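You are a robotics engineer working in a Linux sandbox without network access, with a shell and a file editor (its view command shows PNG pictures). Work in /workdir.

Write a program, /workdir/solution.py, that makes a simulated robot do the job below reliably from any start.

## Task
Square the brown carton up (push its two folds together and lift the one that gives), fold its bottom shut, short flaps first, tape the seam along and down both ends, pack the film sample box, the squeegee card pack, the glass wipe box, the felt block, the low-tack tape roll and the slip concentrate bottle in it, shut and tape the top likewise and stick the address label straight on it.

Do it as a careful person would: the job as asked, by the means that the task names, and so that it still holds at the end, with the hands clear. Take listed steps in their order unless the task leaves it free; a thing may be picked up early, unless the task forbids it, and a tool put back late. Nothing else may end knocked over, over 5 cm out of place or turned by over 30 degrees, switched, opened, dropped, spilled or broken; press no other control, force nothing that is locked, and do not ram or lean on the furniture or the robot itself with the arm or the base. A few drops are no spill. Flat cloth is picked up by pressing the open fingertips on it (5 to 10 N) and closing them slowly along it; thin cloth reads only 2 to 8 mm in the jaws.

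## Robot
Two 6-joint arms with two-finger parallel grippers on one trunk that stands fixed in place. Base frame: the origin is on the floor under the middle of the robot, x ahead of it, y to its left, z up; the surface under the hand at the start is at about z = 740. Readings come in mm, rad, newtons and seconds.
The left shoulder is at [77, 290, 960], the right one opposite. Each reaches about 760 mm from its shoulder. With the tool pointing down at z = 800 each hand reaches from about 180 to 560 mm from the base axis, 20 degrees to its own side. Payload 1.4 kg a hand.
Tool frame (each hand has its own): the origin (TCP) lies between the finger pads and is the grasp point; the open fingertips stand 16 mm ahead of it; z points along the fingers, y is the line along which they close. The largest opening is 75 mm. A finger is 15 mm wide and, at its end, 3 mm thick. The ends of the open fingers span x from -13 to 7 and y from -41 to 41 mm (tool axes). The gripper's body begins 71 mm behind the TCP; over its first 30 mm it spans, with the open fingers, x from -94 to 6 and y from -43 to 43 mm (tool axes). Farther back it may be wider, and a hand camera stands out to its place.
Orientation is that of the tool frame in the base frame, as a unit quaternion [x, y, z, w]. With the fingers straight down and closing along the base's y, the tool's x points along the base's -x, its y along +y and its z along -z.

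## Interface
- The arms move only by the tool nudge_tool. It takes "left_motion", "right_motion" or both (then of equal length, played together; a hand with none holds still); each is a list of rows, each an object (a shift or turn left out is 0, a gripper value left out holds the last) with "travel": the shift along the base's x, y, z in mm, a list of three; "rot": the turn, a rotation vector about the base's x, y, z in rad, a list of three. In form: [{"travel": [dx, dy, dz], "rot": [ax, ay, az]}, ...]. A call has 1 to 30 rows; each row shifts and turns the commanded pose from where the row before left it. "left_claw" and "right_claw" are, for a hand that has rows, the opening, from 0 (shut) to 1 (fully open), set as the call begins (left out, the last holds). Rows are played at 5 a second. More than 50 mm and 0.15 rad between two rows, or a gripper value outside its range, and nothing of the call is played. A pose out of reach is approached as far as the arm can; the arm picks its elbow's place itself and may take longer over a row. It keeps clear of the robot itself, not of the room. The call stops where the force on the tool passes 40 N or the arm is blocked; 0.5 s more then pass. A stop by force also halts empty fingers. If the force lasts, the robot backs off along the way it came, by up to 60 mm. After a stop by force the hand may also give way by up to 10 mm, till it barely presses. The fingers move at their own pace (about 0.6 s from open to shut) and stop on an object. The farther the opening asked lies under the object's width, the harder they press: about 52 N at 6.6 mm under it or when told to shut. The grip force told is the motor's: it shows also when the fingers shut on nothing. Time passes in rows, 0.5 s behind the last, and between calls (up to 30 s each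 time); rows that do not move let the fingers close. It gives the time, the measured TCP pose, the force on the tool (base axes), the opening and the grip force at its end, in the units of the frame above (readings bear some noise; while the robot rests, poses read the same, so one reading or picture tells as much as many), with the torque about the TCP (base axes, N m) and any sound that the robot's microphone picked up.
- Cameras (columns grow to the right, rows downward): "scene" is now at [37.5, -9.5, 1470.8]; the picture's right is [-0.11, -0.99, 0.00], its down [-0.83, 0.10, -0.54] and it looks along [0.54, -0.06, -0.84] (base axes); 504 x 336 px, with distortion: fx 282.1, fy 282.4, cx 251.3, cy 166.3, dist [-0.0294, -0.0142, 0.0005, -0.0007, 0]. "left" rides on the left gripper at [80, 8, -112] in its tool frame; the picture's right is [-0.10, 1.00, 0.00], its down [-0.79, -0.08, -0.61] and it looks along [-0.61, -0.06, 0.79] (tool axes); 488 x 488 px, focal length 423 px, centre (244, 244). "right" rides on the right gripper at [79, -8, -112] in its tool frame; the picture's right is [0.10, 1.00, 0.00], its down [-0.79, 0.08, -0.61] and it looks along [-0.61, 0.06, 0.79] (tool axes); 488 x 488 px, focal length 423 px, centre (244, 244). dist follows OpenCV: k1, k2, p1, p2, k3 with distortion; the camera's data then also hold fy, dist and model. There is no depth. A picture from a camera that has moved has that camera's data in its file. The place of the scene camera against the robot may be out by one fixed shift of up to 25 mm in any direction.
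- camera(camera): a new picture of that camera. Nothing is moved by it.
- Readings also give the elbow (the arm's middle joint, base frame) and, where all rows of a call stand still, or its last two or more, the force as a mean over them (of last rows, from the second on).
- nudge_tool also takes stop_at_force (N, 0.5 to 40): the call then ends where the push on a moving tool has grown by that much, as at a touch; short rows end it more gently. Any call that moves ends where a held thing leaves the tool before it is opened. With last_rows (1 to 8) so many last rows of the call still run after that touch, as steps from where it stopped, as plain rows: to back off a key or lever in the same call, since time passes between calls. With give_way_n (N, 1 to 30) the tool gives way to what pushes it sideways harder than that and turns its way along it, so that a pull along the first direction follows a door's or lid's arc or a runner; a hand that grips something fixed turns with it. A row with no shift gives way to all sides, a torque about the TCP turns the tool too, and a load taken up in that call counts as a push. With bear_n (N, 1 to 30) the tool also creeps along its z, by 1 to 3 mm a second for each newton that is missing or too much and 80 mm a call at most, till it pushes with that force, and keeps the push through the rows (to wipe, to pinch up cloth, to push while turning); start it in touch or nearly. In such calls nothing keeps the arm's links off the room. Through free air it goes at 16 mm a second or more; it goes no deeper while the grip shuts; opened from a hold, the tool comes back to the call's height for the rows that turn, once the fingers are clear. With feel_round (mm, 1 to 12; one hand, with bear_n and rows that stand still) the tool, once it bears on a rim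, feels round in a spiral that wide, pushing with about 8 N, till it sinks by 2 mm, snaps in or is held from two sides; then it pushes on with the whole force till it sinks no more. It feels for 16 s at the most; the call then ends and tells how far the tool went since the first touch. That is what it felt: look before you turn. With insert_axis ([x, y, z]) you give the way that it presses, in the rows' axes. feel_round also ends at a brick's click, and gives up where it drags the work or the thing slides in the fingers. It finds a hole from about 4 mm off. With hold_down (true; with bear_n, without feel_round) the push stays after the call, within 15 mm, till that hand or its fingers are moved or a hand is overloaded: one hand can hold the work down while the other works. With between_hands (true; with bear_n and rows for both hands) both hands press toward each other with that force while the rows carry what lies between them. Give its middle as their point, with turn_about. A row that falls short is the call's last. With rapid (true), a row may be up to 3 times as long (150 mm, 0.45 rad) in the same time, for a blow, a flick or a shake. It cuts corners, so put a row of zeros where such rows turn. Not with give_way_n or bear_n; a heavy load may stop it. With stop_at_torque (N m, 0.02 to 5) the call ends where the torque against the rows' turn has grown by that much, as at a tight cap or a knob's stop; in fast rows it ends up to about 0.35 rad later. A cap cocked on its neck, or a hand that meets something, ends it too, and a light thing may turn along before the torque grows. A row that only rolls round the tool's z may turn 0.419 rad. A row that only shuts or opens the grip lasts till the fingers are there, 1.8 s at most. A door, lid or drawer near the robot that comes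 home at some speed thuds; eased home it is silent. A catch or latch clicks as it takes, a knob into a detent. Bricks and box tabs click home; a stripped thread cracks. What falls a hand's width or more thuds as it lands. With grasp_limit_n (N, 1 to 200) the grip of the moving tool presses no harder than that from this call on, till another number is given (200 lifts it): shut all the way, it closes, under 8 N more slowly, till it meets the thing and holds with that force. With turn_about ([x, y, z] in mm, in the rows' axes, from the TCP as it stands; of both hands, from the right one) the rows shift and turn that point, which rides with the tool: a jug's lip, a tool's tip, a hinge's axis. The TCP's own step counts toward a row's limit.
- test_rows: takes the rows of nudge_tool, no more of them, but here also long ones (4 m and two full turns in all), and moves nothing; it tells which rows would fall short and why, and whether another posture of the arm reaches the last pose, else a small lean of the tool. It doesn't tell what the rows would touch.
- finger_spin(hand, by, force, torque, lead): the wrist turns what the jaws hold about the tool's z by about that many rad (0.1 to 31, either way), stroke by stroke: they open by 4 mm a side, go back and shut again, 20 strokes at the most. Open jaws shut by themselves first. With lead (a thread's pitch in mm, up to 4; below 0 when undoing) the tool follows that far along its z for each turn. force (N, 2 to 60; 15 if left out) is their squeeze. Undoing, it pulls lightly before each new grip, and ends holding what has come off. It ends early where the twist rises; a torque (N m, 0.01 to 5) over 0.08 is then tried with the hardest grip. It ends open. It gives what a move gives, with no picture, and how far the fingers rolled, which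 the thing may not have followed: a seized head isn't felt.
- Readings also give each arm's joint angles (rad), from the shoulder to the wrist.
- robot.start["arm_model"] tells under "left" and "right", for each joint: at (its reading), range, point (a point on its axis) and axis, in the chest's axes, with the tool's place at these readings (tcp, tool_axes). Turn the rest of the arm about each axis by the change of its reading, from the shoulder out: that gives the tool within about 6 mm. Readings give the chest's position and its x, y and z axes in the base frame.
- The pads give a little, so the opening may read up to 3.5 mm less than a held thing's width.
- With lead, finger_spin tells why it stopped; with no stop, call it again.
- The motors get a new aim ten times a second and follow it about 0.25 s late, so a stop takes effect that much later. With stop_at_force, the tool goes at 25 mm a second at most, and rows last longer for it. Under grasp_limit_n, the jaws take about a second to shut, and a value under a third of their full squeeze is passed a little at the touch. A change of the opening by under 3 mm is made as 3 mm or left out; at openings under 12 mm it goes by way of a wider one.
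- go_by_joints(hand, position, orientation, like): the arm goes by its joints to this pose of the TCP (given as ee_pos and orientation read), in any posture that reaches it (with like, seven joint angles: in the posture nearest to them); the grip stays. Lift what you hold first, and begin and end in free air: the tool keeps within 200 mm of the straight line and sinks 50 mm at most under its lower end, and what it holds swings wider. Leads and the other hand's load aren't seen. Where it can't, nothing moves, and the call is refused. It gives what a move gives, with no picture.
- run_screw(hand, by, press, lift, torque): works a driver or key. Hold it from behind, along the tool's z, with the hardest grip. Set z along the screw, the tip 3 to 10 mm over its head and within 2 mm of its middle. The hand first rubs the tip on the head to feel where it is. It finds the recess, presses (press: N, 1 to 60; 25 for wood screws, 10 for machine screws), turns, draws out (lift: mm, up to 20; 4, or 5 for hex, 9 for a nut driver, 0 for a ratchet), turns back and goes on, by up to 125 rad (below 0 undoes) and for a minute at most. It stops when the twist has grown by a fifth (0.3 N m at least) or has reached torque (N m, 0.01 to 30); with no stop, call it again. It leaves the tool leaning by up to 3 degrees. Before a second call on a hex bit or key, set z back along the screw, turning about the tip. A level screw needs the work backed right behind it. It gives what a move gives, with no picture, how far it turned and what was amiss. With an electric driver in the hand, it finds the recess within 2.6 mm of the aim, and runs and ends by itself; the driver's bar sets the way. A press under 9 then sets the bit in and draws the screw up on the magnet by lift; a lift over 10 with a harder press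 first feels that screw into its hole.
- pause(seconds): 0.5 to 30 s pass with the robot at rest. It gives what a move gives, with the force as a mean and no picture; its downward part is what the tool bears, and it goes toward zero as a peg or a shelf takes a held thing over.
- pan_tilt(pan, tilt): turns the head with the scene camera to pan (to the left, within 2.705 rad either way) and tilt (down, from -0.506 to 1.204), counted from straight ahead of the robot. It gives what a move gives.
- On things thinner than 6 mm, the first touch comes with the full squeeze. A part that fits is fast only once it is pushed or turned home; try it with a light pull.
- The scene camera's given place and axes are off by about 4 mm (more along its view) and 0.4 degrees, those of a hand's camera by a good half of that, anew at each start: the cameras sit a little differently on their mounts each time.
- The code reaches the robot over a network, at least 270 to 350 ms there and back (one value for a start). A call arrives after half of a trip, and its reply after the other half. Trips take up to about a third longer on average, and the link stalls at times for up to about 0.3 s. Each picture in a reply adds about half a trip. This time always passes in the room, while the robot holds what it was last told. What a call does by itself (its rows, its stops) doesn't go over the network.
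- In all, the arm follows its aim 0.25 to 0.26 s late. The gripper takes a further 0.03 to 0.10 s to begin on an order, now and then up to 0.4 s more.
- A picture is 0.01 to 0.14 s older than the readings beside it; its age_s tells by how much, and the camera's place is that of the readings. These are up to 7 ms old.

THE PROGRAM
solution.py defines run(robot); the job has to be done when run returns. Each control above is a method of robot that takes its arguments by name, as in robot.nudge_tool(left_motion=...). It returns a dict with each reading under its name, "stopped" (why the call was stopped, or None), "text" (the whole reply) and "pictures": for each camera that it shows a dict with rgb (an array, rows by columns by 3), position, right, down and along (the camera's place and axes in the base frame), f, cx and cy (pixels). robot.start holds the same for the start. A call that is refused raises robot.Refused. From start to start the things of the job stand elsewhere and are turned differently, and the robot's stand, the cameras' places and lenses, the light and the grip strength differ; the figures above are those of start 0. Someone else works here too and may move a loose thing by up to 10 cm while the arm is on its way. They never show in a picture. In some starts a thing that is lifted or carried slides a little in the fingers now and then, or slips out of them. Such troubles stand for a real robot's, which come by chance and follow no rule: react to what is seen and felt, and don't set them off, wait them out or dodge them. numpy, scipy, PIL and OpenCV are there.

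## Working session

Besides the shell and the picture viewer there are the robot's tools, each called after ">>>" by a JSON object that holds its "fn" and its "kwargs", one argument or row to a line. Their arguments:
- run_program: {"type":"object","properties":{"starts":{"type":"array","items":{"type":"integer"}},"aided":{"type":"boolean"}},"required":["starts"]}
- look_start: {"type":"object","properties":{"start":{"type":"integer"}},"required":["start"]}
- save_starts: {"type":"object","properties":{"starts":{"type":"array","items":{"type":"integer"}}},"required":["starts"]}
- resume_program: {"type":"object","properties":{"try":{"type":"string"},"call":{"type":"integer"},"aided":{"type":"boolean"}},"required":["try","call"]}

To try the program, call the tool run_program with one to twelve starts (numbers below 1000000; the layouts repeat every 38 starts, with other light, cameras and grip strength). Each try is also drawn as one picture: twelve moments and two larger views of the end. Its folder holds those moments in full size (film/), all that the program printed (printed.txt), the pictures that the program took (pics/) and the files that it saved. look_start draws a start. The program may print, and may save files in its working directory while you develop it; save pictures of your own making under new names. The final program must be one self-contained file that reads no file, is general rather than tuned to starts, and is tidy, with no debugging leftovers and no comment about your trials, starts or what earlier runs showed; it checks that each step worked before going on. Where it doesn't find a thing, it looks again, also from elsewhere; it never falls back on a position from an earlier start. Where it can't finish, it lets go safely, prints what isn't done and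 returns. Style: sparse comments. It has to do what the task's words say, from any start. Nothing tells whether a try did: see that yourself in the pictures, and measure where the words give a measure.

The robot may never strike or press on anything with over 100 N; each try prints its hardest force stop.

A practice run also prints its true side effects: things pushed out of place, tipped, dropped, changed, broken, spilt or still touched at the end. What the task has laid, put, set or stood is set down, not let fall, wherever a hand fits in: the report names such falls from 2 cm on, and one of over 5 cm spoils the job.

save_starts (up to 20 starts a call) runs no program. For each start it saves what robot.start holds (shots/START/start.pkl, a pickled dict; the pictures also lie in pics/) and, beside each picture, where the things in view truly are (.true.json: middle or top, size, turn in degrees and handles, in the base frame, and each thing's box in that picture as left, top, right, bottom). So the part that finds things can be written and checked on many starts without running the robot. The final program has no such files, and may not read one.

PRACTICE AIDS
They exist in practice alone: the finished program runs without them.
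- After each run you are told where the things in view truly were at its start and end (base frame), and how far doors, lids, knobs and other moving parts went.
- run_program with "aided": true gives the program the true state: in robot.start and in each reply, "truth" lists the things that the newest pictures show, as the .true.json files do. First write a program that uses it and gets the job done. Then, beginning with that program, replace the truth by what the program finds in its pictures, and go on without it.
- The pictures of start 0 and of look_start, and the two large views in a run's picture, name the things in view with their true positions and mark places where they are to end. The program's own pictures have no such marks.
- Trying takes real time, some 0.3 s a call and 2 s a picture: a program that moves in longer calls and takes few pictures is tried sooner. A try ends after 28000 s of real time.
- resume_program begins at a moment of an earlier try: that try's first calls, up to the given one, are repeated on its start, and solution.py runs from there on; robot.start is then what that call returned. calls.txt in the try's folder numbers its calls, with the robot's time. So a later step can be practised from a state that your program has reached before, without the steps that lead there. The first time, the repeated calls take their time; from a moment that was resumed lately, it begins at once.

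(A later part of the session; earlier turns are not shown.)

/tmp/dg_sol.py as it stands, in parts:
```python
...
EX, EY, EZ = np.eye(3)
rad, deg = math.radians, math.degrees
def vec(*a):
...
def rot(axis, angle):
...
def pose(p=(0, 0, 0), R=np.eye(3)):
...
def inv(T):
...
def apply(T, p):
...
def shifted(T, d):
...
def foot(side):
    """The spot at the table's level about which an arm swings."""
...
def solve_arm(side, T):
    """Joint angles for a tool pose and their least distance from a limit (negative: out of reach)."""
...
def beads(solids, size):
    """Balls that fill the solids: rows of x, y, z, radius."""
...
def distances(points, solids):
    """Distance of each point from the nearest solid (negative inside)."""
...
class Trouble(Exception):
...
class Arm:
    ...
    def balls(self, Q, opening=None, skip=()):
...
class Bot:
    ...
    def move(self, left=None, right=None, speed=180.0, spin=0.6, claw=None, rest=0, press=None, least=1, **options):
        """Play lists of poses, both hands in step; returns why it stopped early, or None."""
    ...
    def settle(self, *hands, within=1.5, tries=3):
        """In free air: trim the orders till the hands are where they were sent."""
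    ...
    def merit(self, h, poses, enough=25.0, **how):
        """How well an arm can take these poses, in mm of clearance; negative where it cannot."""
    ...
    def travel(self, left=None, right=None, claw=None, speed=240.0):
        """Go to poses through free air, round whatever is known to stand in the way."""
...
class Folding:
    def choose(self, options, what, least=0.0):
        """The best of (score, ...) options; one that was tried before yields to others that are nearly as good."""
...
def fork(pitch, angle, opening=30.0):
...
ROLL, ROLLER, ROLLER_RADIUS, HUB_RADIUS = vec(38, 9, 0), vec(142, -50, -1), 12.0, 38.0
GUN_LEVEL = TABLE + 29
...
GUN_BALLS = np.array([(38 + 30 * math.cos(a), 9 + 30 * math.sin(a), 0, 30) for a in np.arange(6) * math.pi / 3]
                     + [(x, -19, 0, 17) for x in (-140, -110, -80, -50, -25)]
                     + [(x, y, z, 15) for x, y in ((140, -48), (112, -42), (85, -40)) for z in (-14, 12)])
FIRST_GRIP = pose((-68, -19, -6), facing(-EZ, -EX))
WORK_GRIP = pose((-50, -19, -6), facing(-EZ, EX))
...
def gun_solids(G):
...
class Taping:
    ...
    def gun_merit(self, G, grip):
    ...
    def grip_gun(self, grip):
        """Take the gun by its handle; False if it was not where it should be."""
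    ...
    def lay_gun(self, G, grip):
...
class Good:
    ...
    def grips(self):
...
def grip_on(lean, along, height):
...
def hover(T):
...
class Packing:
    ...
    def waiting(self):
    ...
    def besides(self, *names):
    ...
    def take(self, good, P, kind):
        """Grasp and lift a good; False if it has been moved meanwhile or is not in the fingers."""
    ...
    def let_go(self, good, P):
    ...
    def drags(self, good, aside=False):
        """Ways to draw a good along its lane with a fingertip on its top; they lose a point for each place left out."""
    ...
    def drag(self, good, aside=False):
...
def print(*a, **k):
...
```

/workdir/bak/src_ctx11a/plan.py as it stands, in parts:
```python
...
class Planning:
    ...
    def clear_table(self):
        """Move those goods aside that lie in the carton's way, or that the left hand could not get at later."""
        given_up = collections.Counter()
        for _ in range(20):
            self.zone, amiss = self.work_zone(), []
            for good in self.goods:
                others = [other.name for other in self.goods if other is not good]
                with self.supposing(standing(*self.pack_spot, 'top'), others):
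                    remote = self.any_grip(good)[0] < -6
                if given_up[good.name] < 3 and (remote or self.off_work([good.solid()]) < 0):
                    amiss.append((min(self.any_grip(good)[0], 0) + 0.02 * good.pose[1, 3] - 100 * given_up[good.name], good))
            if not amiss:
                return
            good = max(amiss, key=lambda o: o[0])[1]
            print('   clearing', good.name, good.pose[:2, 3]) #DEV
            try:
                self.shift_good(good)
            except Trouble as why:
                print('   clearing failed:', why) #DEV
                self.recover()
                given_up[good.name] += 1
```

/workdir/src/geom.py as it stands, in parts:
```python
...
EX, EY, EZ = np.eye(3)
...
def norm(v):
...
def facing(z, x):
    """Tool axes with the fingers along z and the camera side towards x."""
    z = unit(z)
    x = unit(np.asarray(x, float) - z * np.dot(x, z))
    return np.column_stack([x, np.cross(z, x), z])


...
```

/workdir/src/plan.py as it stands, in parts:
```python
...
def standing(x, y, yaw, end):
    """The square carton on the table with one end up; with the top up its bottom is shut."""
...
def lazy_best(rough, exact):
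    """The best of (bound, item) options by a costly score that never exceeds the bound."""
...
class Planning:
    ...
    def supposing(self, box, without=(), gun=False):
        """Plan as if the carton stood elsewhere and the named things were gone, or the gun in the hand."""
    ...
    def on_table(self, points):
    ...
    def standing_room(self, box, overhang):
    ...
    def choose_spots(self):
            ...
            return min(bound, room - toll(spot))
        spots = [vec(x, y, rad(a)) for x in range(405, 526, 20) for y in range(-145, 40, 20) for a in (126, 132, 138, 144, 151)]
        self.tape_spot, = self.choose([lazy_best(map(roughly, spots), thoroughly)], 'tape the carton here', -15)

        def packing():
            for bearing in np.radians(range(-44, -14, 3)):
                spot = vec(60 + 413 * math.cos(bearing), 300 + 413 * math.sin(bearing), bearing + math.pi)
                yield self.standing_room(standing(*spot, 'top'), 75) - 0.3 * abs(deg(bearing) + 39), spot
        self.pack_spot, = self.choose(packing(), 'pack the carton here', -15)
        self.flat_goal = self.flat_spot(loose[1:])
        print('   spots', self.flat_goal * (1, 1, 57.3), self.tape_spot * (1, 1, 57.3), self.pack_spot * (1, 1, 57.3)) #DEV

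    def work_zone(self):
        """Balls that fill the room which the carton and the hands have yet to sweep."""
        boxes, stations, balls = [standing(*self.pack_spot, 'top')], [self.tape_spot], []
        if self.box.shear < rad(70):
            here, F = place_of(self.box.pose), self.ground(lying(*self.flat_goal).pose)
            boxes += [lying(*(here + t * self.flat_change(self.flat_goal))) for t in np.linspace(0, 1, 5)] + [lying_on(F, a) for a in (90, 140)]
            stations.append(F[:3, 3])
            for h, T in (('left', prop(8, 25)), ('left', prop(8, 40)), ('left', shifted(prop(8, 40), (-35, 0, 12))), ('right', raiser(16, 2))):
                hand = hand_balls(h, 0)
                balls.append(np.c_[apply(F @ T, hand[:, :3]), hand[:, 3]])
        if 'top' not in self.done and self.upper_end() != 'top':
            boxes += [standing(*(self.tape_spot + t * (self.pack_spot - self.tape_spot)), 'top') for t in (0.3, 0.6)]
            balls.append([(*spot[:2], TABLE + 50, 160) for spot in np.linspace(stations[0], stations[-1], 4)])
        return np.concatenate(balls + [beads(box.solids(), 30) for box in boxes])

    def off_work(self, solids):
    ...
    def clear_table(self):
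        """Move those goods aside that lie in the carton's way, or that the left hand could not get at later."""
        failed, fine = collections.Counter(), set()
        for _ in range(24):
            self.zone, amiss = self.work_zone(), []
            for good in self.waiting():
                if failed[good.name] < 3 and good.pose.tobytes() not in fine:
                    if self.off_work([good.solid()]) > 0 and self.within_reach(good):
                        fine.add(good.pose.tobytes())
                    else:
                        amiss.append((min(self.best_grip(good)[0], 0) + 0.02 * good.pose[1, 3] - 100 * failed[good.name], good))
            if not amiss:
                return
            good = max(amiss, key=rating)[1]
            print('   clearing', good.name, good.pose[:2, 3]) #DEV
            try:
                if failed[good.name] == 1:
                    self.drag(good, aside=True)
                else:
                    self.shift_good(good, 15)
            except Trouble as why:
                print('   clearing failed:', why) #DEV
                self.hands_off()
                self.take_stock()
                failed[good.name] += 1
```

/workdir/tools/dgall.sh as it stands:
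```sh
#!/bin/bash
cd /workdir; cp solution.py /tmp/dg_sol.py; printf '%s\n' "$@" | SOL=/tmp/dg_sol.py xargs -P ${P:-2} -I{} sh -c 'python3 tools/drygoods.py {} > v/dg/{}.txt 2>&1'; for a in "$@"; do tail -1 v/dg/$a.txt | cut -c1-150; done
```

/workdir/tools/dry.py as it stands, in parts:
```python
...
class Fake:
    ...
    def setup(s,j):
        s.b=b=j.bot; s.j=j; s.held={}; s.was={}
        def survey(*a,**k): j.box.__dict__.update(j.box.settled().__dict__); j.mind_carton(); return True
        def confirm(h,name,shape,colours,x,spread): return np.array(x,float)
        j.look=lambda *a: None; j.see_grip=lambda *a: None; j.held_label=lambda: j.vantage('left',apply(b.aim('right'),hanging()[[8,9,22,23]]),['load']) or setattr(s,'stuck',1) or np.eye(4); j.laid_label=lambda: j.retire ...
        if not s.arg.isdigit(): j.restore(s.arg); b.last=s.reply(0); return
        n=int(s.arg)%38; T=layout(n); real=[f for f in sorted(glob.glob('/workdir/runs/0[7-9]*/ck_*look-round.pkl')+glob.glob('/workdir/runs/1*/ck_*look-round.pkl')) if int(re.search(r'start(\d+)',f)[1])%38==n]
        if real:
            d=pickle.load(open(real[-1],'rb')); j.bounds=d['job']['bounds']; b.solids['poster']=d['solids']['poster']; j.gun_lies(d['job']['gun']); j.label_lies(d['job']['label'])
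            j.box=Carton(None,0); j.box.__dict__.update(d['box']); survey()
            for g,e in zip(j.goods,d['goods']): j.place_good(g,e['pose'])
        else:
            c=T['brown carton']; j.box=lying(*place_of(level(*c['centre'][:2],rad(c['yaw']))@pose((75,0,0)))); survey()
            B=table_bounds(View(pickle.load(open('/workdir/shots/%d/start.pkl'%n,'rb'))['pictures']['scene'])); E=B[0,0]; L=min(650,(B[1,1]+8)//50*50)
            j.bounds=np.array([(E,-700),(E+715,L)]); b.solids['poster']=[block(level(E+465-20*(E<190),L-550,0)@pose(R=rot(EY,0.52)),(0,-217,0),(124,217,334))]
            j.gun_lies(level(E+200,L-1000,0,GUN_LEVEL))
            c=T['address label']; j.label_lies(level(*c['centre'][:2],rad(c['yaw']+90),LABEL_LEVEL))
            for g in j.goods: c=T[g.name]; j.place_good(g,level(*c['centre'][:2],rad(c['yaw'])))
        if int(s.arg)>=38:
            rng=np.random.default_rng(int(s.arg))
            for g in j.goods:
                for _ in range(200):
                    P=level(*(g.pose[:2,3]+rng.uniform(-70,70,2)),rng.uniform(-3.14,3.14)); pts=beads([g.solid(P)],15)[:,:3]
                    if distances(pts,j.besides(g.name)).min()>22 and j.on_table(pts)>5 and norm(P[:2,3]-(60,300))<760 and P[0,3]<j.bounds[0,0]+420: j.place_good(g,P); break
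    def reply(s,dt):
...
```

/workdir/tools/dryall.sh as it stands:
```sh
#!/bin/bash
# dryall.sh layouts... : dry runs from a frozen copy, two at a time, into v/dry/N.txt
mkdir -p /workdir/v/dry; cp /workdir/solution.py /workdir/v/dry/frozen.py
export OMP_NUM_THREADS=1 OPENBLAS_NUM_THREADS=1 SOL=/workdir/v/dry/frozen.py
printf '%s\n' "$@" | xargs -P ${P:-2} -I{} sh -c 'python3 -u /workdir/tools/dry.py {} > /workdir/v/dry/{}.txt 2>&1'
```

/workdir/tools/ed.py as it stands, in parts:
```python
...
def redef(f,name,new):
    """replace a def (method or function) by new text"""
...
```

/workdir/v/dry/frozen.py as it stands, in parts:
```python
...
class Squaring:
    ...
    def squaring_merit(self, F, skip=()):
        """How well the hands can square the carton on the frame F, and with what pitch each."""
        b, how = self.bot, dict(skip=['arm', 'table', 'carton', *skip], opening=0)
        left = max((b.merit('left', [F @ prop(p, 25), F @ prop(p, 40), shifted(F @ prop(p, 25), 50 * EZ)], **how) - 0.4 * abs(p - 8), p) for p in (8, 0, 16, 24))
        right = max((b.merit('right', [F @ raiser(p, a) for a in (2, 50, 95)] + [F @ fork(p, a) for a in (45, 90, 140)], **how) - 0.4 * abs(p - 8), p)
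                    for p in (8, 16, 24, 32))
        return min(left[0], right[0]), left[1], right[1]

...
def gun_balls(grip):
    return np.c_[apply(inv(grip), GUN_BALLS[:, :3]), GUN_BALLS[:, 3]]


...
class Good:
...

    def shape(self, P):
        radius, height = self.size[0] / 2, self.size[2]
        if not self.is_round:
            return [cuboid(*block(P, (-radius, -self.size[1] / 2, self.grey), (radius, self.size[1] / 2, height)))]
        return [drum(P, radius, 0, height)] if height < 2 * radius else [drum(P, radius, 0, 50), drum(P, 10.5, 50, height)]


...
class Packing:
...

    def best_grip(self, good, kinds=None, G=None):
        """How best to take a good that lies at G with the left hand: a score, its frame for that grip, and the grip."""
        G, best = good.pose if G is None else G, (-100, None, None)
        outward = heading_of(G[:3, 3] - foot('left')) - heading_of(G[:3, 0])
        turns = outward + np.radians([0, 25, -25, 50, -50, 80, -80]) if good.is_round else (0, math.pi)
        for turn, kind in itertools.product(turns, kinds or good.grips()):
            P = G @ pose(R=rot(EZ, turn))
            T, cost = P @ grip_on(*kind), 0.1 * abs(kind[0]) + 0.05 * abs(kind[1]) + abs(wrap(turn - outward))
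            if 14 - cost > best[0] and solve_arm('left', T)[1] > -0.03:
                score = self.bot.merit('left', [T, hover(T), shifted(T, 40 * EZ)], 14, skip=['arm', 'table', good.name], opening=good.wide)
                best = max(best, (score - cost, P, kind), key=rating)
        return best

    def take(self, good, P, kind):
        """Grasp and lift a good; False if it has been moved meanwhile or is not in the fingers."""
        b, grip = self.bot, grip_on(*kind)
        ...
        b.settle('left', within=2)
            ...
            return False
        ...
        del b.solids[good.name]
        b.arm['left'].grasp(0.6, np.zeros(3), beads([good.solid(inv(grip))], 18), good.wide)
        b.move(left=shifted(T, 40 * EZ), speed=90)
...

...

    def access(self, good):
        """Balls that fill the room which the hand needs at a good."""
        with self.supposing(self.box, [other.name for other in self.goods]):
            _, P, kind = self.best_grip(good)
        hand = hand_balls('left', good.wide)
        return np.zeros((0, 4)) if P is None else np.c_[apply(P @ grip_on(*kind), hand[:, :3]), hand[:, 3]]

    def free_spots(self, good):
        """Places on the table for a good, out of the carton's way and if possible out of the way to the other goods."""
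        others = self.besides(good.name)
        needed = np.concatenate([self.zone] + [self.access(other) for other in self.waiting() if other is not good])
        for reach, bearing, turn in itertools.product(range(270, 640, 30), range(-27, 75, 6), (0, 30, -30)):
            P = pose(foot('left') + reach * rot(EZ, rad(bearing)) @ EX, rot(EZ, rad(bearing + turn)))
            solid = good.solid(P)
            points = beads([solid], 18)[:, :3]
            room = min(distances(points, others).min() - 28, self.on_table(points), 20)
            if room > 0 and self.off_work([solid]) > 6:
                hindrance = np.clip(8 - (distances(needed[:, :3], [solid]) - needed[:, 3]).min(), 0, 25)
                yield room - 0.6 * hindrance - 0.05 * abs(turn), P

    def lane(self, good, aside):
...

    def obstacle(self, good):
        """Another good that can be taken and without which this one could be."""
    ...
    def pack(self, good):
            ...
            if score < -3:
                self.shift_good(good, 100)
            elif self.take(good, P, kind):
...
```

```bash
cd /workdir; sed -n '/^def beads/,/^def /p;/^def distances/,/^def /p' src/room.py src/shapes.py src/geom.py; cat tools/e; sed -n '150,230p' src/dev.py | cut -c1-220
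```

```text
def beads(solids, size):
    """Balls that fill the solids: rows of x, y, z, radius."""
    out = []
    for T, half in solids:
        n = np.maximum(1, np.round(2 * half / size)).astype(int)
        cells = np.stack(np.meshgrid(*[(2 * np.arange(k) + 1) / k - 1 for k in n]), -1).reshape(-1, 3) * half
        out += [np.c_[apply(T, cells), np.full(len(cells), 0.8 * norm(half / n))]]
    return np.concatenate(out)


def hand_balls(side, opening, fingers=True):
def distances(points, solids):
    """Distance of each point from the nearest solid (negative inside)."""
    best = np.full(points.shape[:-1], 1e3)
    for T, half in solids:
        d = abs((points - T[:3, 3]) @ T[:3, :3]) - half
        best = np.minimum(best, np.sqrt((np.maximum(d, 0) ** 2).sum(-1)) + np.minimum(d.max(-1), 0))
    return best


def ball_gaps(first, second):
#!/bin/bash
cd /workdir; (cat tools/ed.py; cat) | python3 - && tools/mk.sh ${1:-exp/full.py}
    if B is not None:
        T = things(b.last); A = b.memo.setdefault('flaps', {})
        A.update({tuple(n.split()[2:4]): rad(x['now']) for n, x in T.items() if n.endswith('flap')})
        c = Carton(B, th); c.flaps.update(A); b.solids['carton'] = c.solids()
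    return B, th

VERBOSE = [0]
import builtins
LOG = []
def print(*a, **k):
    if __name__ == '__main__' or 'Fake' in globals(): return builtins.print(*a, **k)
    if not LOG: LOG.append(open('log.txt', 'w'))
    builtins.print(*a, **k, file=LOG[0], flush=True)
class DevJob(Job):
    def __init__(s, robot):
        s.fake = type(robot).__name__ == 'Fake'; QUIET[0] = True
        robot = robot if s.fake else Counted(robot)
        Job.__init__(s, robot); s.gauge = np.eye(4); s.shots = 0; s.T = {}
        S = robot.start
        if s.fake: return robot.setup(s)
        if S['time_s'] > 0:
            import glob, os
            c = []
            for f in glob.glob('/workdir/runs/*/ck_*.pkl'):
                t, x, y = map(float, os.path.basename(f)[:-4].split('_')[1:4])
                if -0.5 < S['time_s'] - t < 15 and abs(x - S['left_joint angles'][0]) < 0.01 and abs(y - S['right_ee_pos'][0]) < 1.5: c.append((abs(S['time_s'] - t) // 2, -os.path.getmtime(f), f))
            print('resume', min(c)[2]); s.restore(min(c)[2])
    def restore(s, f):
        d = pickle.load(open(f, 'rb')); b = s.bot
        for h in SIDES: b.arm[h].__dict__.update(d['arm'][h])
        b.solids = d['solids']; s.__dict__.update(d['job']); s.box = Carton(None, 0); s.box.__dict__.update(d['box']); s.mind_carton(); GAUGE[0] = s.gauge
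        for g, e in zip(s.goods, d['goods']): g.pose = e['pose']; g.__dict__.update({k: v for k, v in e.items() if k not in g.__dict__})
    def ck(s, t=''):
        if s.fake: return print('CK', t, '%.0fs' % s.bot.last['time_s'], 'cpu %.0f' % time.process_time())
        b = s.bot; L = b.last
        d = dict(arm={h: a.__dict__ for h, a in b.arm.items()}, solids=b.solids, box=s.box.__dict__, goods=[g.__dict__ for g in s.goods], job={k: v for k, v in s.__dict__.items() if k not in ('bot', 'box', 'goods', 'fake
        pickle.dump(d, open('ck_%.1f_%.3f_%.1f_%s.pkl' % (L['time_s'], L['left_joint angles'][0], L['right_ee_pos'][0], t.replace(' ', '-')), 'wb'))
        print('CK', t, '%.0fs' % L['time_s'], 'call +%d' % NCALL[0], 'cpu %.0f' % time.process_time())
    def saw(s, name, v):
        if s.fake: return
        s.shots += 1; s.T.update(things(s.bot.last))
        pickle.dump(dict(rgb=v.rgb.astype(np.uint8), open=np.packbits(v.open > 0), pose=v.pose, focal=v.focal, centre=v.centre, dist=v.dist, truth=things(s.bot.last), gauge=s.gauge, name=name,
                         box=s.box and dict(s.box.__dict__), taped=s.taped, at={h: s.bot.at(h) for h in SIDES}, w={h: s.bot.width(h) for h in SIDES}, gun=s.gun), open('v%03d.pkl' % s.shots, 'wb'))
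    def calibrated(s, S):
        c = s.T.get('brown carton'); print('cal', [round(e.left) for _, _, e in S], s.scene_error[:3], len(s.places))
        if c:
            t = level(*c['centre'][:2], rad(c['yaw'])) @ pose((75, 0, 0)); m = place_of(s.box.pose)
            s.gauge = pose(np.r_[m[:2] - t[:2, 3], 0]); GAUGE[0] = s.gauge; print('gauge', s.gauge[:2, 3], deg(wrap(m[2] - rad(c['yaw']))))
    def truebox(s):
        B, th = box_true(s.bot.last)
        return (None, th) if B is None else (s.gauge @ B, th)
    def surveyed(s, v, box, share, cov, sup):
        B, th = s.truebox(); o = 'survey v%d %.0fs %.2f %.2f %d at %d,%d,%d y%d sh%d' % (s.shots, s.bot.last['time_s'], share, cov, sup, *box.pose[:3, 3], deg(heading_of(box.pose[:3, 0])), deg(box.shear))
        T = things(s.bot.last); fl = {k: deg(a) for k, a in box.flaps.items()}
        if B is not None: o += ' | err %s r%s sh%.0f' % ((box.pose[:3, 3] - B[:3, 3]).round().astype(int), np.degrees(rotvec(box.pose @ inv(B))).round().astype(int), deg(box.shear - th))
        for k, a in fl.items():
            x = T.get('brown carton %s %s flap' % k)
            if k[1] not in s.taped and (abs(a) > 4 or x and abs(x['now']) > 4): o += ' %s%s%d/%s' % (k[0][0].upper(), k[1][0], a, '%d' % x['now'] if x else '?')
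        print(o)
    def confirmed(s, v, parts, share, cov): print('   confirm v%d %.2f %.2f' % (s.shots, share, cov), np.concatenate(corners_of(parts)).mean(0).round())
    def stocked(s, g, P, v):
        x = s.T.get(g.name)
        print('   stock v%d' % s.shots, g.name[:5], '%.2f' % v.score, 'MISSING' if P is None else P[:2, 3].round().astype(int), '' if P is None or not x else 'err %s %.0f' % ((P[:2, 3] - apply(s.gauge, x['centre'])[:2]).
    def rep(s, S, t):
        if not s.fake: print('  roll', t, s.roller(S).round(0), 'F', (s.bot.push('right') @ S[:3, :3]).round(0), boxline(s.bot)[:22])
    def tipnote(s): s.note('tips')
    def shot(s, t, h='right'):
        if s.fake: return
        b = s.bot; s.look(h); print('   ' + t, 'v%d' % s.shots, 'w', b.width(h))
    def note(s, t):
        if not s.fake: state(s.bot, '   ' + t + ''.join(' %s%s' % (h[0], np.round(s.bot.last[h + '_contact_force']).astype(int)) for h in SIDES) * VERBOSE[0])
    def troubled(s, name, why, attempt):
        if s.fake: raise why
        if not isinstance(why, Trouble): import traceback; print(traceback.format_exc()[-900:])
        builtins.print('TROUBLE %.0fs' % s.bot.last['time_s'], name, str(why)[:90]); s.ck('trouble')
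        if attempt >= MAXTRY[0]: raise RuntimeError('too many')
MAXTRY = [3]
```

```bash
cd /workdir; grep -n "np.c_\[apply" src/*.py | cut -c1-170; tools/e <<'E'
sub('room','def hand_balls(', '''def placed(T, balls):
    return np.c_[apply(T, balls[:, :3]), balls[:, 3]]


def hand_balls(''')
sub('room','def ball_gaps(', '''def gaps_to(solids, balls, frames):
    """How far some balls stay from each of the solids when placed by each of the frames."""
    centres = balls[:, :3] @ frames[:, :3, :3].transpose(0, 2, 1) + frames[:, None, :3, 3]
    return np.array([(distances(centres, [solid]) - balls[:, 3]).min(1) for solid in solids]).reshape(len(solids), len(frames))


def ball_gaps(''')
sub('tape','return np.c_[apply(inv(grip), GUN_BALLS[:, :3]), GUN_BALLS[:, 3]]','return placed(inv(grip), GUN_BALLS)')
sub('plan','''                hand = hand_balls(h, 0)
                balls.append(np.c_[apply(F @ T, hand[:, :3]), hand[:, 3]])''','''                balls.append(placed(F @ T, hand_balls(h, 0)))''')
sub('pack','''    def shape(self, P):''','''    def body(self):
        return beads([self.solid(np.eye(4))], 18)

    def hand(self, kind):
        """Balls that fill the open hand at a grip and above it."""
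        return np.concatenate([placed(T, hand_balls('left', self.wide)) for T in (grip_on(*kind), hover(grip_on(*kind)))])

    def shape(self, P):''')
sub('pack',"beads([good.solid(inv(grip))], 18)","placed(inv(grip), good.body())")
sub('pack','''    def best_grip(self,''','''    def without_goods(self):
        return self.supposing(self.box, [good.name for good in self.goods])

    def best_grip(self,''')
redef('pack','access','''
def access(self, good):
    """Balls that fill the room which the hand needs at a good."""
    with self.without_goods():
        _, P, kind = self.best_grip(good)
    return np.zeros((0, 4)) if P is None else placed(P, good.hand(kind))
''')
redef('pack','free_spots','''
def free_spots(self, good):
    """Places on the table for a good, out of the carton's way and if possible out of the way to the other goods."""
    fixed, body = self.besides(*[other.name for other in self.goods]), good.body()[:, :3]
    needed = np.concatenate([self.zone] + [self.access(other) for other in self.waiting() if other is not good])
    for reach, bearing, turn in itertools.product(range(270, 675, 25), range(-27, 75, 5), (0, 30, -30)):
        P = pose(foot('left') + reach * rot(EZ, rad(bearing)) @ EX, rot(EZ, rad(bearing + turn)))
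        solid, points = good.solid(P), apply(P, body)
        room = min(self.on_table(points), 20)
        if room > 0 and self.off_work([solid]) > 6 and distances(points, fixed).min() > 28:
            hindrance = np.clip(8 - (distances(needed[:, :3], [solid]) - needed[:, 3]).min(), 0, 25)
            yield room - 0.6 * hindrance - 0.05 * abs(turn) + 5e-4 * good.grip[0] * reach, P
''')
redef('pack','obstacle','''
def shifts(self, good, ready):
    """Ways to lift a good on to a free spot, grouped by the other goods that would have to go first."""
    others, spots = [other for other in self.waiting() if other is not good], list(self.free_spots(good))
    solids, groups = [other.solid() for other in others], collections.defaultdict(list)
    room, spots = np.array([spot[0] for spot in spots]), np.array([spot[1] for spot in spots]).reshape(-1, 4, 4)

    def reached(kind):
        return np.array([solve_arm('left', T)[1] > 0.05 for T in spots @ grip_on(*kind)], bool)
    apart, later, handy = gaps_to(solids, good.body(), spots) - 15, gaps_to(solids, good.hand(good.grip), spots) - 4, reached(good.grip)
    if ready:
        room, spots, apart = room[handy], spots[handy], np.minimum(apart, later)[:, handy]
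    else:
        room = room - 15 * ~(handy & (later > 2).all(0))
    for kind in good.grips():
        score, P, _ = self.best_grip(good, [kind])
        gaps = np.minimum(apart, gaps_to(solids, good.hand(kind), spots))
        if score < -6:
            with self.without_goods():
                score, P, _ = self.best_grip(good, [kind])
            gaps = gaps if score < -6 else np.minimum(gaps, gaps_to(solids, good.hand(kind), P[None]) - 4)
        for k in np.flatnonzero(reached(kind)) if score >= -6 else []:
            hinder = tuple(other for other, gap in zip(others, gaps[:, k]) if gap < 2)
            groups[hinder].append((room[k] + score + 0.5 * gaps[gaps[:, k] >= 2, k].min(initial=15), (P, kind, spots[k])))
    return groups

def next_shift(self, good, ready, depth=2):
    """The good to move next so that this one gets to a free spot, or to one from which it can be packed, and how."""
    packing = {'packing': standing(*self.pack_spot, 'top').solids()}

    def rated(bound, way):
        _, kind, Q = way
        with self.without_goods():
            room = self.bot.merit('left', [Q @ grip_on(*kind), hover(Q @ grip_on(*kind))], skip=['arm', 'table'], opening=good.wide, instead=packing)
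            handy = not ready or self.best_grip(good, [good.grip], Q)[0] > 2
        return bound + 0.5 * min(room - 15, 0) if room > 2 and handy else -1e3
    groups, zone = self.shifts(good, ready), self.zone
    for hinder in sorted(groups, key=lambda hinder: 50 * len(hinder) - max(groups[hinder], key=rating)[0])[:4]:
        score, way = lazy_best(groups[hinder], rated) if depth >= len(hinder) else (-1e3, None)
        if score > -1e3 and not hinder:
            return good, *way
        if score > -1e3:
            P, kind, Q = way
            self.zone = np.r_[zone, placed(P, good.hand(kind)), placed(Q, np.r_[good.body(), good.hand(kind), good.hand(good.grip if ready else kind)])]
            shift, self.zone = self.next_shift(hinder[0], False, depth - 1), zone
            if shift:
                return shift
    return None
''')
redef('pack','shift_good','''
def shift_good(self, good, ready=False):
    b = self.bot
    with self.without_goods():
        graspable = self.best_grip(good)[0] >= -6
    shift = graspable and self.next_shift(good, ready)
    if not shift:
        return self.drag(good, aside=graspable and not ready)
    good, P, kind, Q = shift
    grip = grip_on(*kind)
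    print('   shift', good.name, kind, good.pose[:2, 3], '->', Q[:2, 3]) #DEV
    if self.take(good, P, kind):
        b.travel(left=shifted(Q @ grip, 40 * EZ))
        b.move(left=shifted(Q @ grip, 12 * EZ), speed=80)
        b.settle('left', within=2, tries=1)
        b.move(left=Q @ grip, speed=30)
        self.let_go(good, Q)
        b.move(left=hover(Q @ grip), speed=100)
''')
sub('pack','self.shift_good(good, 100)','self.shift_good(good, ready=True)')
sub('plan','self.shift_good(good, 15)','self.shift_good(good)')
sub('plan','''            for bearing in np.radians(range(-44, -14, 3)):
                spot = vec(60 + 413 * math.cos(bearing), 300 + 413 * math.sin(bearing), bearing + math.pi)
                yield self.standing_room(standing(*spot, 'top'), 75) - 0.3 * abs(deg(bearing) + 39), spot''',
'''            for reach, bearing in itertools.product((413, 435, 455), np.radians(range(-44, -14, 3))):
                spot = vec(60 + reach * math.cos(bearing), 300 + reach * math.sin(bearing), bearing + math.pi)
                room = min(self.standing_room(standing(*spot, 'top'), 75), 15)
                yield room - 0.3 * abs(deg(bearing) + 39) - 0.15 * max(0, spot[1] + 430 - self.bounds[1, 1]) - 0.05 * (reach - 413), spot''')
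sub('plan',"self.pack_spot, = self.choose(packing(), 'pack the carton here', -15)","self.pack_spot, = self.choose(packing(), 'pack the carton here', -40)")
sub('square',"[F @ fork(p, a) for a in (45, 90, 140)]","[F @ fork(p, 32, 17) @ pose((0, 0, -65)), F @ fork(p, 90), F @ fork(p, 140)]")
E
grep -n "def lazy_best" -A8 src/plan.py | head -3; export OMP_NUM_THREADS=1 OPENBLAS_NUM_THREADS=1; time tools/dgall.sh 22 16 54 60 92 98; python3 tools/mont.py v/a.png 1 1 v/g_22.png v/g_16.png v/g_54.png v/g_92.png; cat v/dg/54.txt | cut -c1-120 | head -50
```

```text
src/pack.py:117:        return np.zeros((0, 4)) if P is None else np.c_[apply(P @ grip_on(*kind), hand[:, :3]), hand[:, 3]]
src/plan.py:82:                balls.append(np.c_[apply(F @ T, hand[:, :3]), hand[:, 3]])
src/room.py:21:        out += [np.c_[apply(T, cells), np.full(len(cells), 0.8 * norm(half / n))]]
src/tape.py:23:    return np.c_[apply(inv(grip), GUN_BALLS[:, :3]), GUN_BALLS[:, 3]]
12:def lazy_best(rough, exact):
13-    """The best of (bound, item) options by a costly score that never exceeds the bound."""
14-    best = (-1e3, None)
RESULT 22 ok 117 calls 270 s cpu 59
RESULT 16 ok 136 calls 288 s cpu 71
RESULT 54 ok 125 calls 267 s cpu 71
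RESULT 60 ok 133 calls 292 s cpu 61
RESULT 92 TROUBLE found no way to reach the glass wipe box 33 calls 66 s cpu 65
RESULT 98 ok 133 calls 290 s cpu 70
   choose tape the carton here [10.2]
   choose pack the carton here [4.7]
   flat spot 8.000351406660906 [ 483.5 -200.3   -1.4] [ 490.  -190.    -1.7]
   spots [ 490. -190. -100.] [485. -85. 138.] [445.9  58.9 148. ]
   clearing glass wipe box [540.3 153.6]
   shift glass wipe box (20, 0, np.float64(9.333333333333334)) [540.3 153.6] -> [544.2 197.1]
   clearing slip concentrate bottle [439.2  56.4]
   shift slip concentrate bottle (0, 0, 24) [439.2  56.4] -> [426.4 351.5]
   clearing felt block [674.   25.5]
   choose reach the felt block [-0.1, 'left', 48, 180]
   clearing felt block [614.1  45.6]
   shift felt block (42, 0, np.float64(8.0)) [614.1  45.6] -> [518.  405.7]
   shift squeegee card pack (20, 0, 7) [601.2 326.7] -> [526.5 242.7]
   shift film sample box (42, 0, np.float64(12.0)) [691.3 141.5] -> [476.9 248.8]
RESULT 54 ok 125 calls 267 s cpu 71
real	3m23.788s
user	6m27.217s
sys	0m0.640s
```

View /workdir/v/a.png

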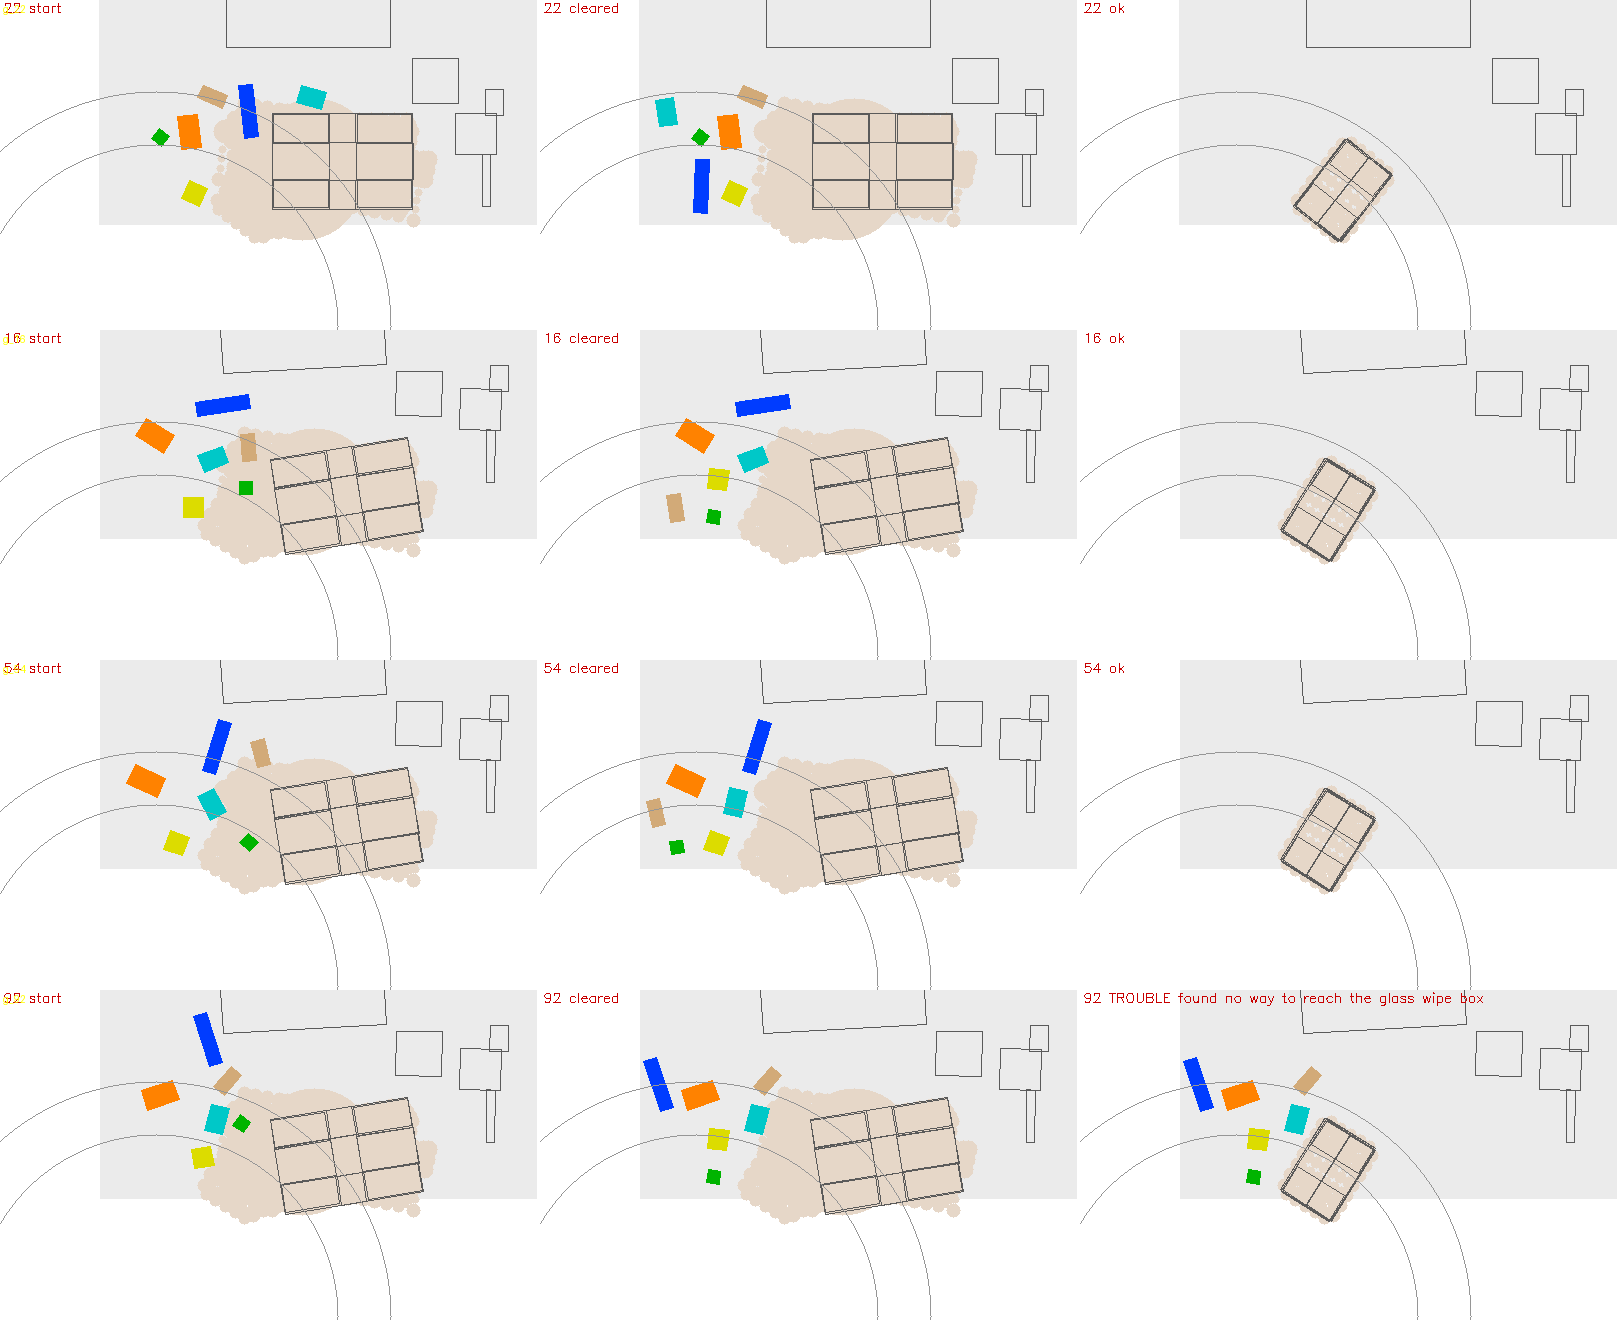

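```bash
cd /workdir; tools/e <<'E'
redef('plan','within_reach','''
def within_reach(self, good):
    """Whether the left hand could get at a good with the carton standing ready to be packed, and no worse than now."""
    with self.without_goods():
        graspable = self.best_grip(good)[0] > -4
        with self.supposing(standing(*self.pack_spot, 'top')):
            return self.best_grip(good)[0] > -3 or not graspable and any(way[0] > -1 for way in self.drags(good))
''')
E
export OMP_NUM_THREADS=1 OPENBLAS_NUM_THREADS=1; python3 -m cProfile -o /tmp/prof tools/drygoods.py 92 | cut -c1-130 | tail -22; python3 -c "
import pstats; pstats.Stats('/tmp/prof').sort_stats('cumtime').print_stats(28)" | cut -c1-150 | sed -n '8,40p' | awk '{print $1,$2,$4,$6}'; sed -n '/^def solve_arm/,/^def /p' src/geom.py
```

```text
   choose pack the carton here [4.7]
   flat spot 8.000351406660906 [ 483.5 -200.3   -1.4] [ 490.  -190.    -1.7]
   spots [ 490. -190. -100.] [485. -85. 138.] [445.9  58.9 148. ]
   clearing low-tack tape roll [479.  177.8]
   shift low-tack tape roll (0, 0, 7) [479.  177.8] -> [526.5 242.7]
   clearing slip concentrate bottle [567.5  75.6]
   shift slip concentrate bottle (32, 0, np.float64(23.666666666666668)) [567.5  75.6] -> [427.2 254.9]
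   clearing glass wipe box [578.7 140.5]
   shift glass wipe box (20, 0, np.float64(9.333333333333334)) [578.7 140.5] -> [550.2 368.9]
   clearing film sample box [789.6 164.5]
   best None
   clearing failed: found no way to reach the film sample box
   clearing film sample box [789.6 164.5]
   best None
   clearing failed: found no way to reach the film sample box
   clearing film sample box [789.6 164.5]
   best None
   clearing failed: found no way to reach the film sample box
   choose reach the squeegee card pack [0.0, 'left', 35, 180]
   shift squeegee card pack (-10, 0, 7) [602.3 270.4] -> [451.2 355. ]
   best None
RESULT 92 TROUBLE found no way to reach the film sample box 91 calls 183 s cpu 120
ncalls tottime cumtime filename:lineno(function)
528/1 0.011 121.184 {built-in
1 0.001 121.184 tools/drygoods.py:1(<module>)
1 0.000 105.125 /workdir/solution.py:2791(choose_spots)
14364/4276 0.021 96.939 {built-in
20335 0.176 76.222 /workdir/solution.py:825(merit)
89262 0.743 70.650 /workdir/solution.py:652(joints)
5 0.000 67.303 /workdir/solution.py:2761(lazy_best)
89503 0.644 60.992 /workdir/solution.py:638(bent)
60 0.004 60.778 /workdir/solution.py:2803(thoroughly)
89503 3.384 57.046 /workdir/solution.py:595(own_weight)
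9010 0.072 48.499 /workdir/solution.py:2809(<genexpr>)
9010 0.217 48.428 /workdir/solution.py:1087(soles)
1 0.020 37.622 /workdir/solution.py:1275(flat_spot)
1909 0.010 30.223 /workdir/solution.py:1293(<genexpr>)
1909 0.168 30.213 /workdir/solution.py:1034(pinches)
189613 4.250 25.769 /workdir/solution.py:100(arm_points)
96229 0.965 19.780 /workdir/solution.py:581(joint_axes)
41793 0.093 13.135 /workdir/solution.py:922(crease)
44488 1.323 12.061 /workdir/solution.py:900(wall_frames)
4860 0.006 11.398 /workdir/solution.py:2806(<genexpr>)
4860 0.083 11.392 /workdir/solution.py:1543(side_hold)
683515 4.915 10.144 /workdir/solution.py:40(rot)
164423 4.487 8.800 /workdir/solution.py:118(solve_arm)
1 0.001 8.089 /workdir/solution.py:2847(clear_table)
8840 0.229 8.059 /workdir/solution.py:812(gaps)
   
   
def solve_arm(side, T):
    """Joint angles for a tool pose and their least distance from a limit (negative: out of reach)."""
    s = SIGN[side]
    R = T[:3, :3]
    w = T[:3, 3] - R @ TOOL - vec(60, s * 300, 960)
    q0 = math.atan2(-s * w[1], w[0])
    r = vec(math.cos(q0), -s * math.sin(q0), 0)
    t = vec(-r[1], r[0], 0)
    z = R[:, 2]
    a = math.atan2(-(z @ r), -z[2]) + math.pi
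    a = a - 2 * math.pi if a > 1.6 * math.pi else a
    q4 = math.pi / 2 + s * math.asin(np.clip(z @ t, -1, 1))
    u, v = w @ r - 20 - WRIST * math.sin(a), w[2] - WRIST * math.cos(a)
    c = (u * u + v * v - UPPER ** 2 - FORE ** 2) / (2 * UPPER * FORE)
    bend = math.acos(np.clip(c, -1, 1))
    q1 = math.atan2(u, v) - math.atan2(FORE * math.sin(bend), UPPER + FORE * math.cos(bend))
    q2 = bend + FORE_BEND
    x0 = r * math.cos(a) - EZ * math.sin(a)
    q5 = -s * math.atan2(-(R[:, 1] @ x0), R[:, 0] @ x0)
    q = vec(q0, q1, q2, a - q1 - q2, q4, q5)
    margin = min((q - LOW).min(), (HIGH - q).min(), bend - 0.15 if c < 1 else 0.85 - c)
    return q, float(margin)
```

```bash
cd /workdir; sed -n 1,62p src/geom.py; sed -i 's/and P\[0,3\]<j.bounds\[0,0\]+420/and P[0,3]<min(735,j.bounds[0,0]+420)/' tools/dry.py; grep -c "np.cross" src/*.py | tr '\n' ' '
```

```text
import collections
import contextlib
import itertools
import math
import re
import numpy as np
import cv2
from scipy import ndimage, optimize
from scipy.optimize import least_squares
from scipy.spatial.transform import Rotation

SIDES = ('left', 'right')
SIGN = {'left': 1.0, 'right': -1.0}
OTHER = {'left': 'right', 'right': 'left'}
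TABLE = 740.0
EX, EY, EZ = np.eye(3)
rad, deg = math.radians, math.degrees


def vec(*a):
    return np.array(a, float)


def norm(v):
    return float(np.linalg.norm(v))


def unit(v):
    return np.asarray(v, float) / norm(v)


def wrap(a, period=2 * math.pi):
    return (a + period / 2) % period - period / 2


def heading_of(v):
    return math.atan2(v[1], v[0])


def rot(axis, angle):
    return Rotation.from_rotvec(unit(axis) * angle).as_matrix()


def rotvec(R):
    return Rotation.from_matrix(R[:3, :3]).as_rotvec()


def pose(p=(0, 0, 0), R=np.eye(3)):
    T = np.eye(4)
    T[:3, :3], T[:3, 3] = R, p
    return T


def inv(T):
    return pose(-T[:3, :3].T @ T[:3, 3], T[:3, :3].T)


def apply(T, p):
    return np.asarray(p, float) @ T[:3, :3].T + T[:3, 3]


def shifted(T, d):
src/base0.py:1 src/bot.py:3 src/cam.py:1 src/dev.py:4 src/find.py:0 src/fold.py:0 src/geom.py:2 src/job.py:0 src/label.py:0 src/main.py:0 src/pack.py:1 src/plan.py:0 src/room.py:0 src/see.py:0 src/shapes.py:1 src/sight.py:2 src/square.py:1 src/tape.py:2 src/turn.py:1 
```

```bash
cd /workdir; cp src/geom.py /tmp/geom_old.py; sed -i 's/np\.cross(/cross(/g' src/{bot,cam,geom,pack,shapes,sight,square,tape,turn}.py; grep -n "optimize\." src/*.py | cut -c1-140; tools/e <<'E'
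sub('geom','def wrap(','''def cross(a, b):
    return np.take(a, (1, 2, 0), -1) * np.take(b, (2, 0, 1), -1) - np.take(a, (2, 0, 1), -1) * np.take(b, (1, 2, 0), -1)


def wrap(''')
sub('tape',"FIRST_GRIP = pose((-68, -19, -6), facing(-EZ, -EX))\n","CARRY_GRIPS = [pose((x, -19, -6), rot(EY, -rad(lean)) @ facing(-EZ, -EX)) for x, lean in ((-68, 0), (-68, 20), (-68, 36), (-68, 50), (-85, 50))]\n")
redef('tape','gun_spots','''
def gun_spots(self, grip):
    """Places near the gun's own where it can be laid from a grip and taken the other way round."""
    others, roll = self.besides('gun'), apply(self.gun, ROLL)
    for turn, x, y in itertools.product(range(35, 96, 10), range(330, 571, 30), range(-640, -309, 30)):
        G = pose((x, y, GUN_LEVEL), rot(EZ, rad(turn))) @ pose(-ROLL)
        points = beads(gun_solids(G), 25)[:, :3]
        room = min(distances(points, others).min() - 25, self.on_table(points) + 15, 20)
        if room > -5 and min(solve_arm('right', G @ g)[1] for g in (grip, WORK_GRIP)) > 0:
            room = min(room, self.off_work(gun_solids(G)), self.gun_merit(G, grip), self.gun_merit(G, WORK_GRIP))
            yield room - 0.03 * (turn + norm((x + 50, y + 30) - roll[:2])), turn, x, y, G

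def carry_grip(self, *places):
    """The most upright grip on the gun's handle that can be had at these places."""
    grips = [(min(self.gun_merit(G, grip) for G in places) - 3 * k, grip) for k, grip in enumerate(CARRY_GRIPS)]
    return self.choose(grips, 'reach the tape gun', -20)[0]
''')
redef('tape','take_gun','''
def take_gun(self):
    """Get the gun into the hand ready for taping, turning it on the table first if need be."""
    for _ in range(8):
        grip = WORK_GRIP if self.gun_merit(self.gun, WORK_GRIP) > 0 else self.carry_grip(self.gun)
        spot = None if grip is WORK_GRIP else self.choose(self.gun_spots(grip), 'turn the tape gun', -16)[-1]
        if self.grip_gun(grip):
            if spot is None:
                return
            self.lay_gun(spot, grip)
    raise Trouble('could not take the tape gun')
''')
sub('tape',"            grip = max((FIRST_GRIP, WORK_GRIP), key=lambda g: min(self.gun_merit(G, g) for G in (self.gun, self.gun_home)))\n",
"            places = self.gun, self.gun_home\n            grip = WORK_GRIP if min(self.gun_merit(G, WORK_GRIP) for G in places) > 15 else self.carry_grip(*places)\n")
E
grep -n FIRST_GRIP src/*.py; sed -n '/def choose(/,/return best/p' src/fold.py | head -3; export OMP_NUM_THREADS=1 OPENBLAS_NUM_THREADS=1; (P=2 tools/dryall.sh 16 22 33 17 > /dev/null 2>&1); for n in 16 22 33 17; do echo "== $n"; grep -i "gun\|TROUBLE\|margin\|dry:\|spots\|Error" v/dry/$n.txt | cut -c1-140 | head -22; done
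```

```text
    def choose(self, options, what, least=0.0):
        """The best of (score, ...) options; one that was tried before yields to others that are nearly as good."""
        def name(option):
== 16
   spots [ 490. -190. -100.] [485. -85. 138.] [445.9  58.9 148. ]
   choose reach the tape gun [19.0]
   choose turn the tape gun [14.9, 35, 540, -520]
CK gun bottom 340s cpu 62
CK gun top 936s cpu 93
   choose reach the tape gun [19.0]
CK put the tape gun back 1071s cpu 96
TROUBLE found no way to look from close by after ['put the tape gun back']
dry: 446 calls, 1092 s sim, 97.7 s cpu
== 22
   spots [ 490. -190. -100.] [445. -85. 138.] [418.5  19.9 142. ]
   choose reach the tape gun [22.0]
   choose turn the tape gun [17.6, 35, 480, -550]
CK gun bottom 347s cpu 53
CK gun top 889s cpu 74
   choose reach the tape gun [22.0]
CK put the tape gun back 1023s cpu 77
dry: 461 calls, 1133 s sim, 82.4 s cpu
== 33
   spots [450.  50. -70.] [425. -85. 138.] [385.4  45.7 142. ]
   choose reach the tape gun [21.4]
   choose turn the tape gun [16.9, 45, 450, -370]
CK gun bottom 376s cpu 46
CK gun top 901s cpu 68
   choose reach the tape gun [20.5]
CK put the tape gun back 1036s cpu 70
dry: 460 calls, 1124 s sim, 72.0 s cpu
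== 17
   spots [430. -10. -80.] [425. -85. 138.] [385.4  45.7 142. ]
   choose reach the tape gun [25.0]
   choose turn the tape gun [18.4, 45, 480, -370]
CK gun bottom 283s cpu 41
CK gun top 839s cpu 62
   choose reach the tape gun [25.0]
CK put the tape gun back 972s cpu 65
dry: 442 calls, 1081 s sim, 69.9 s cpu
```

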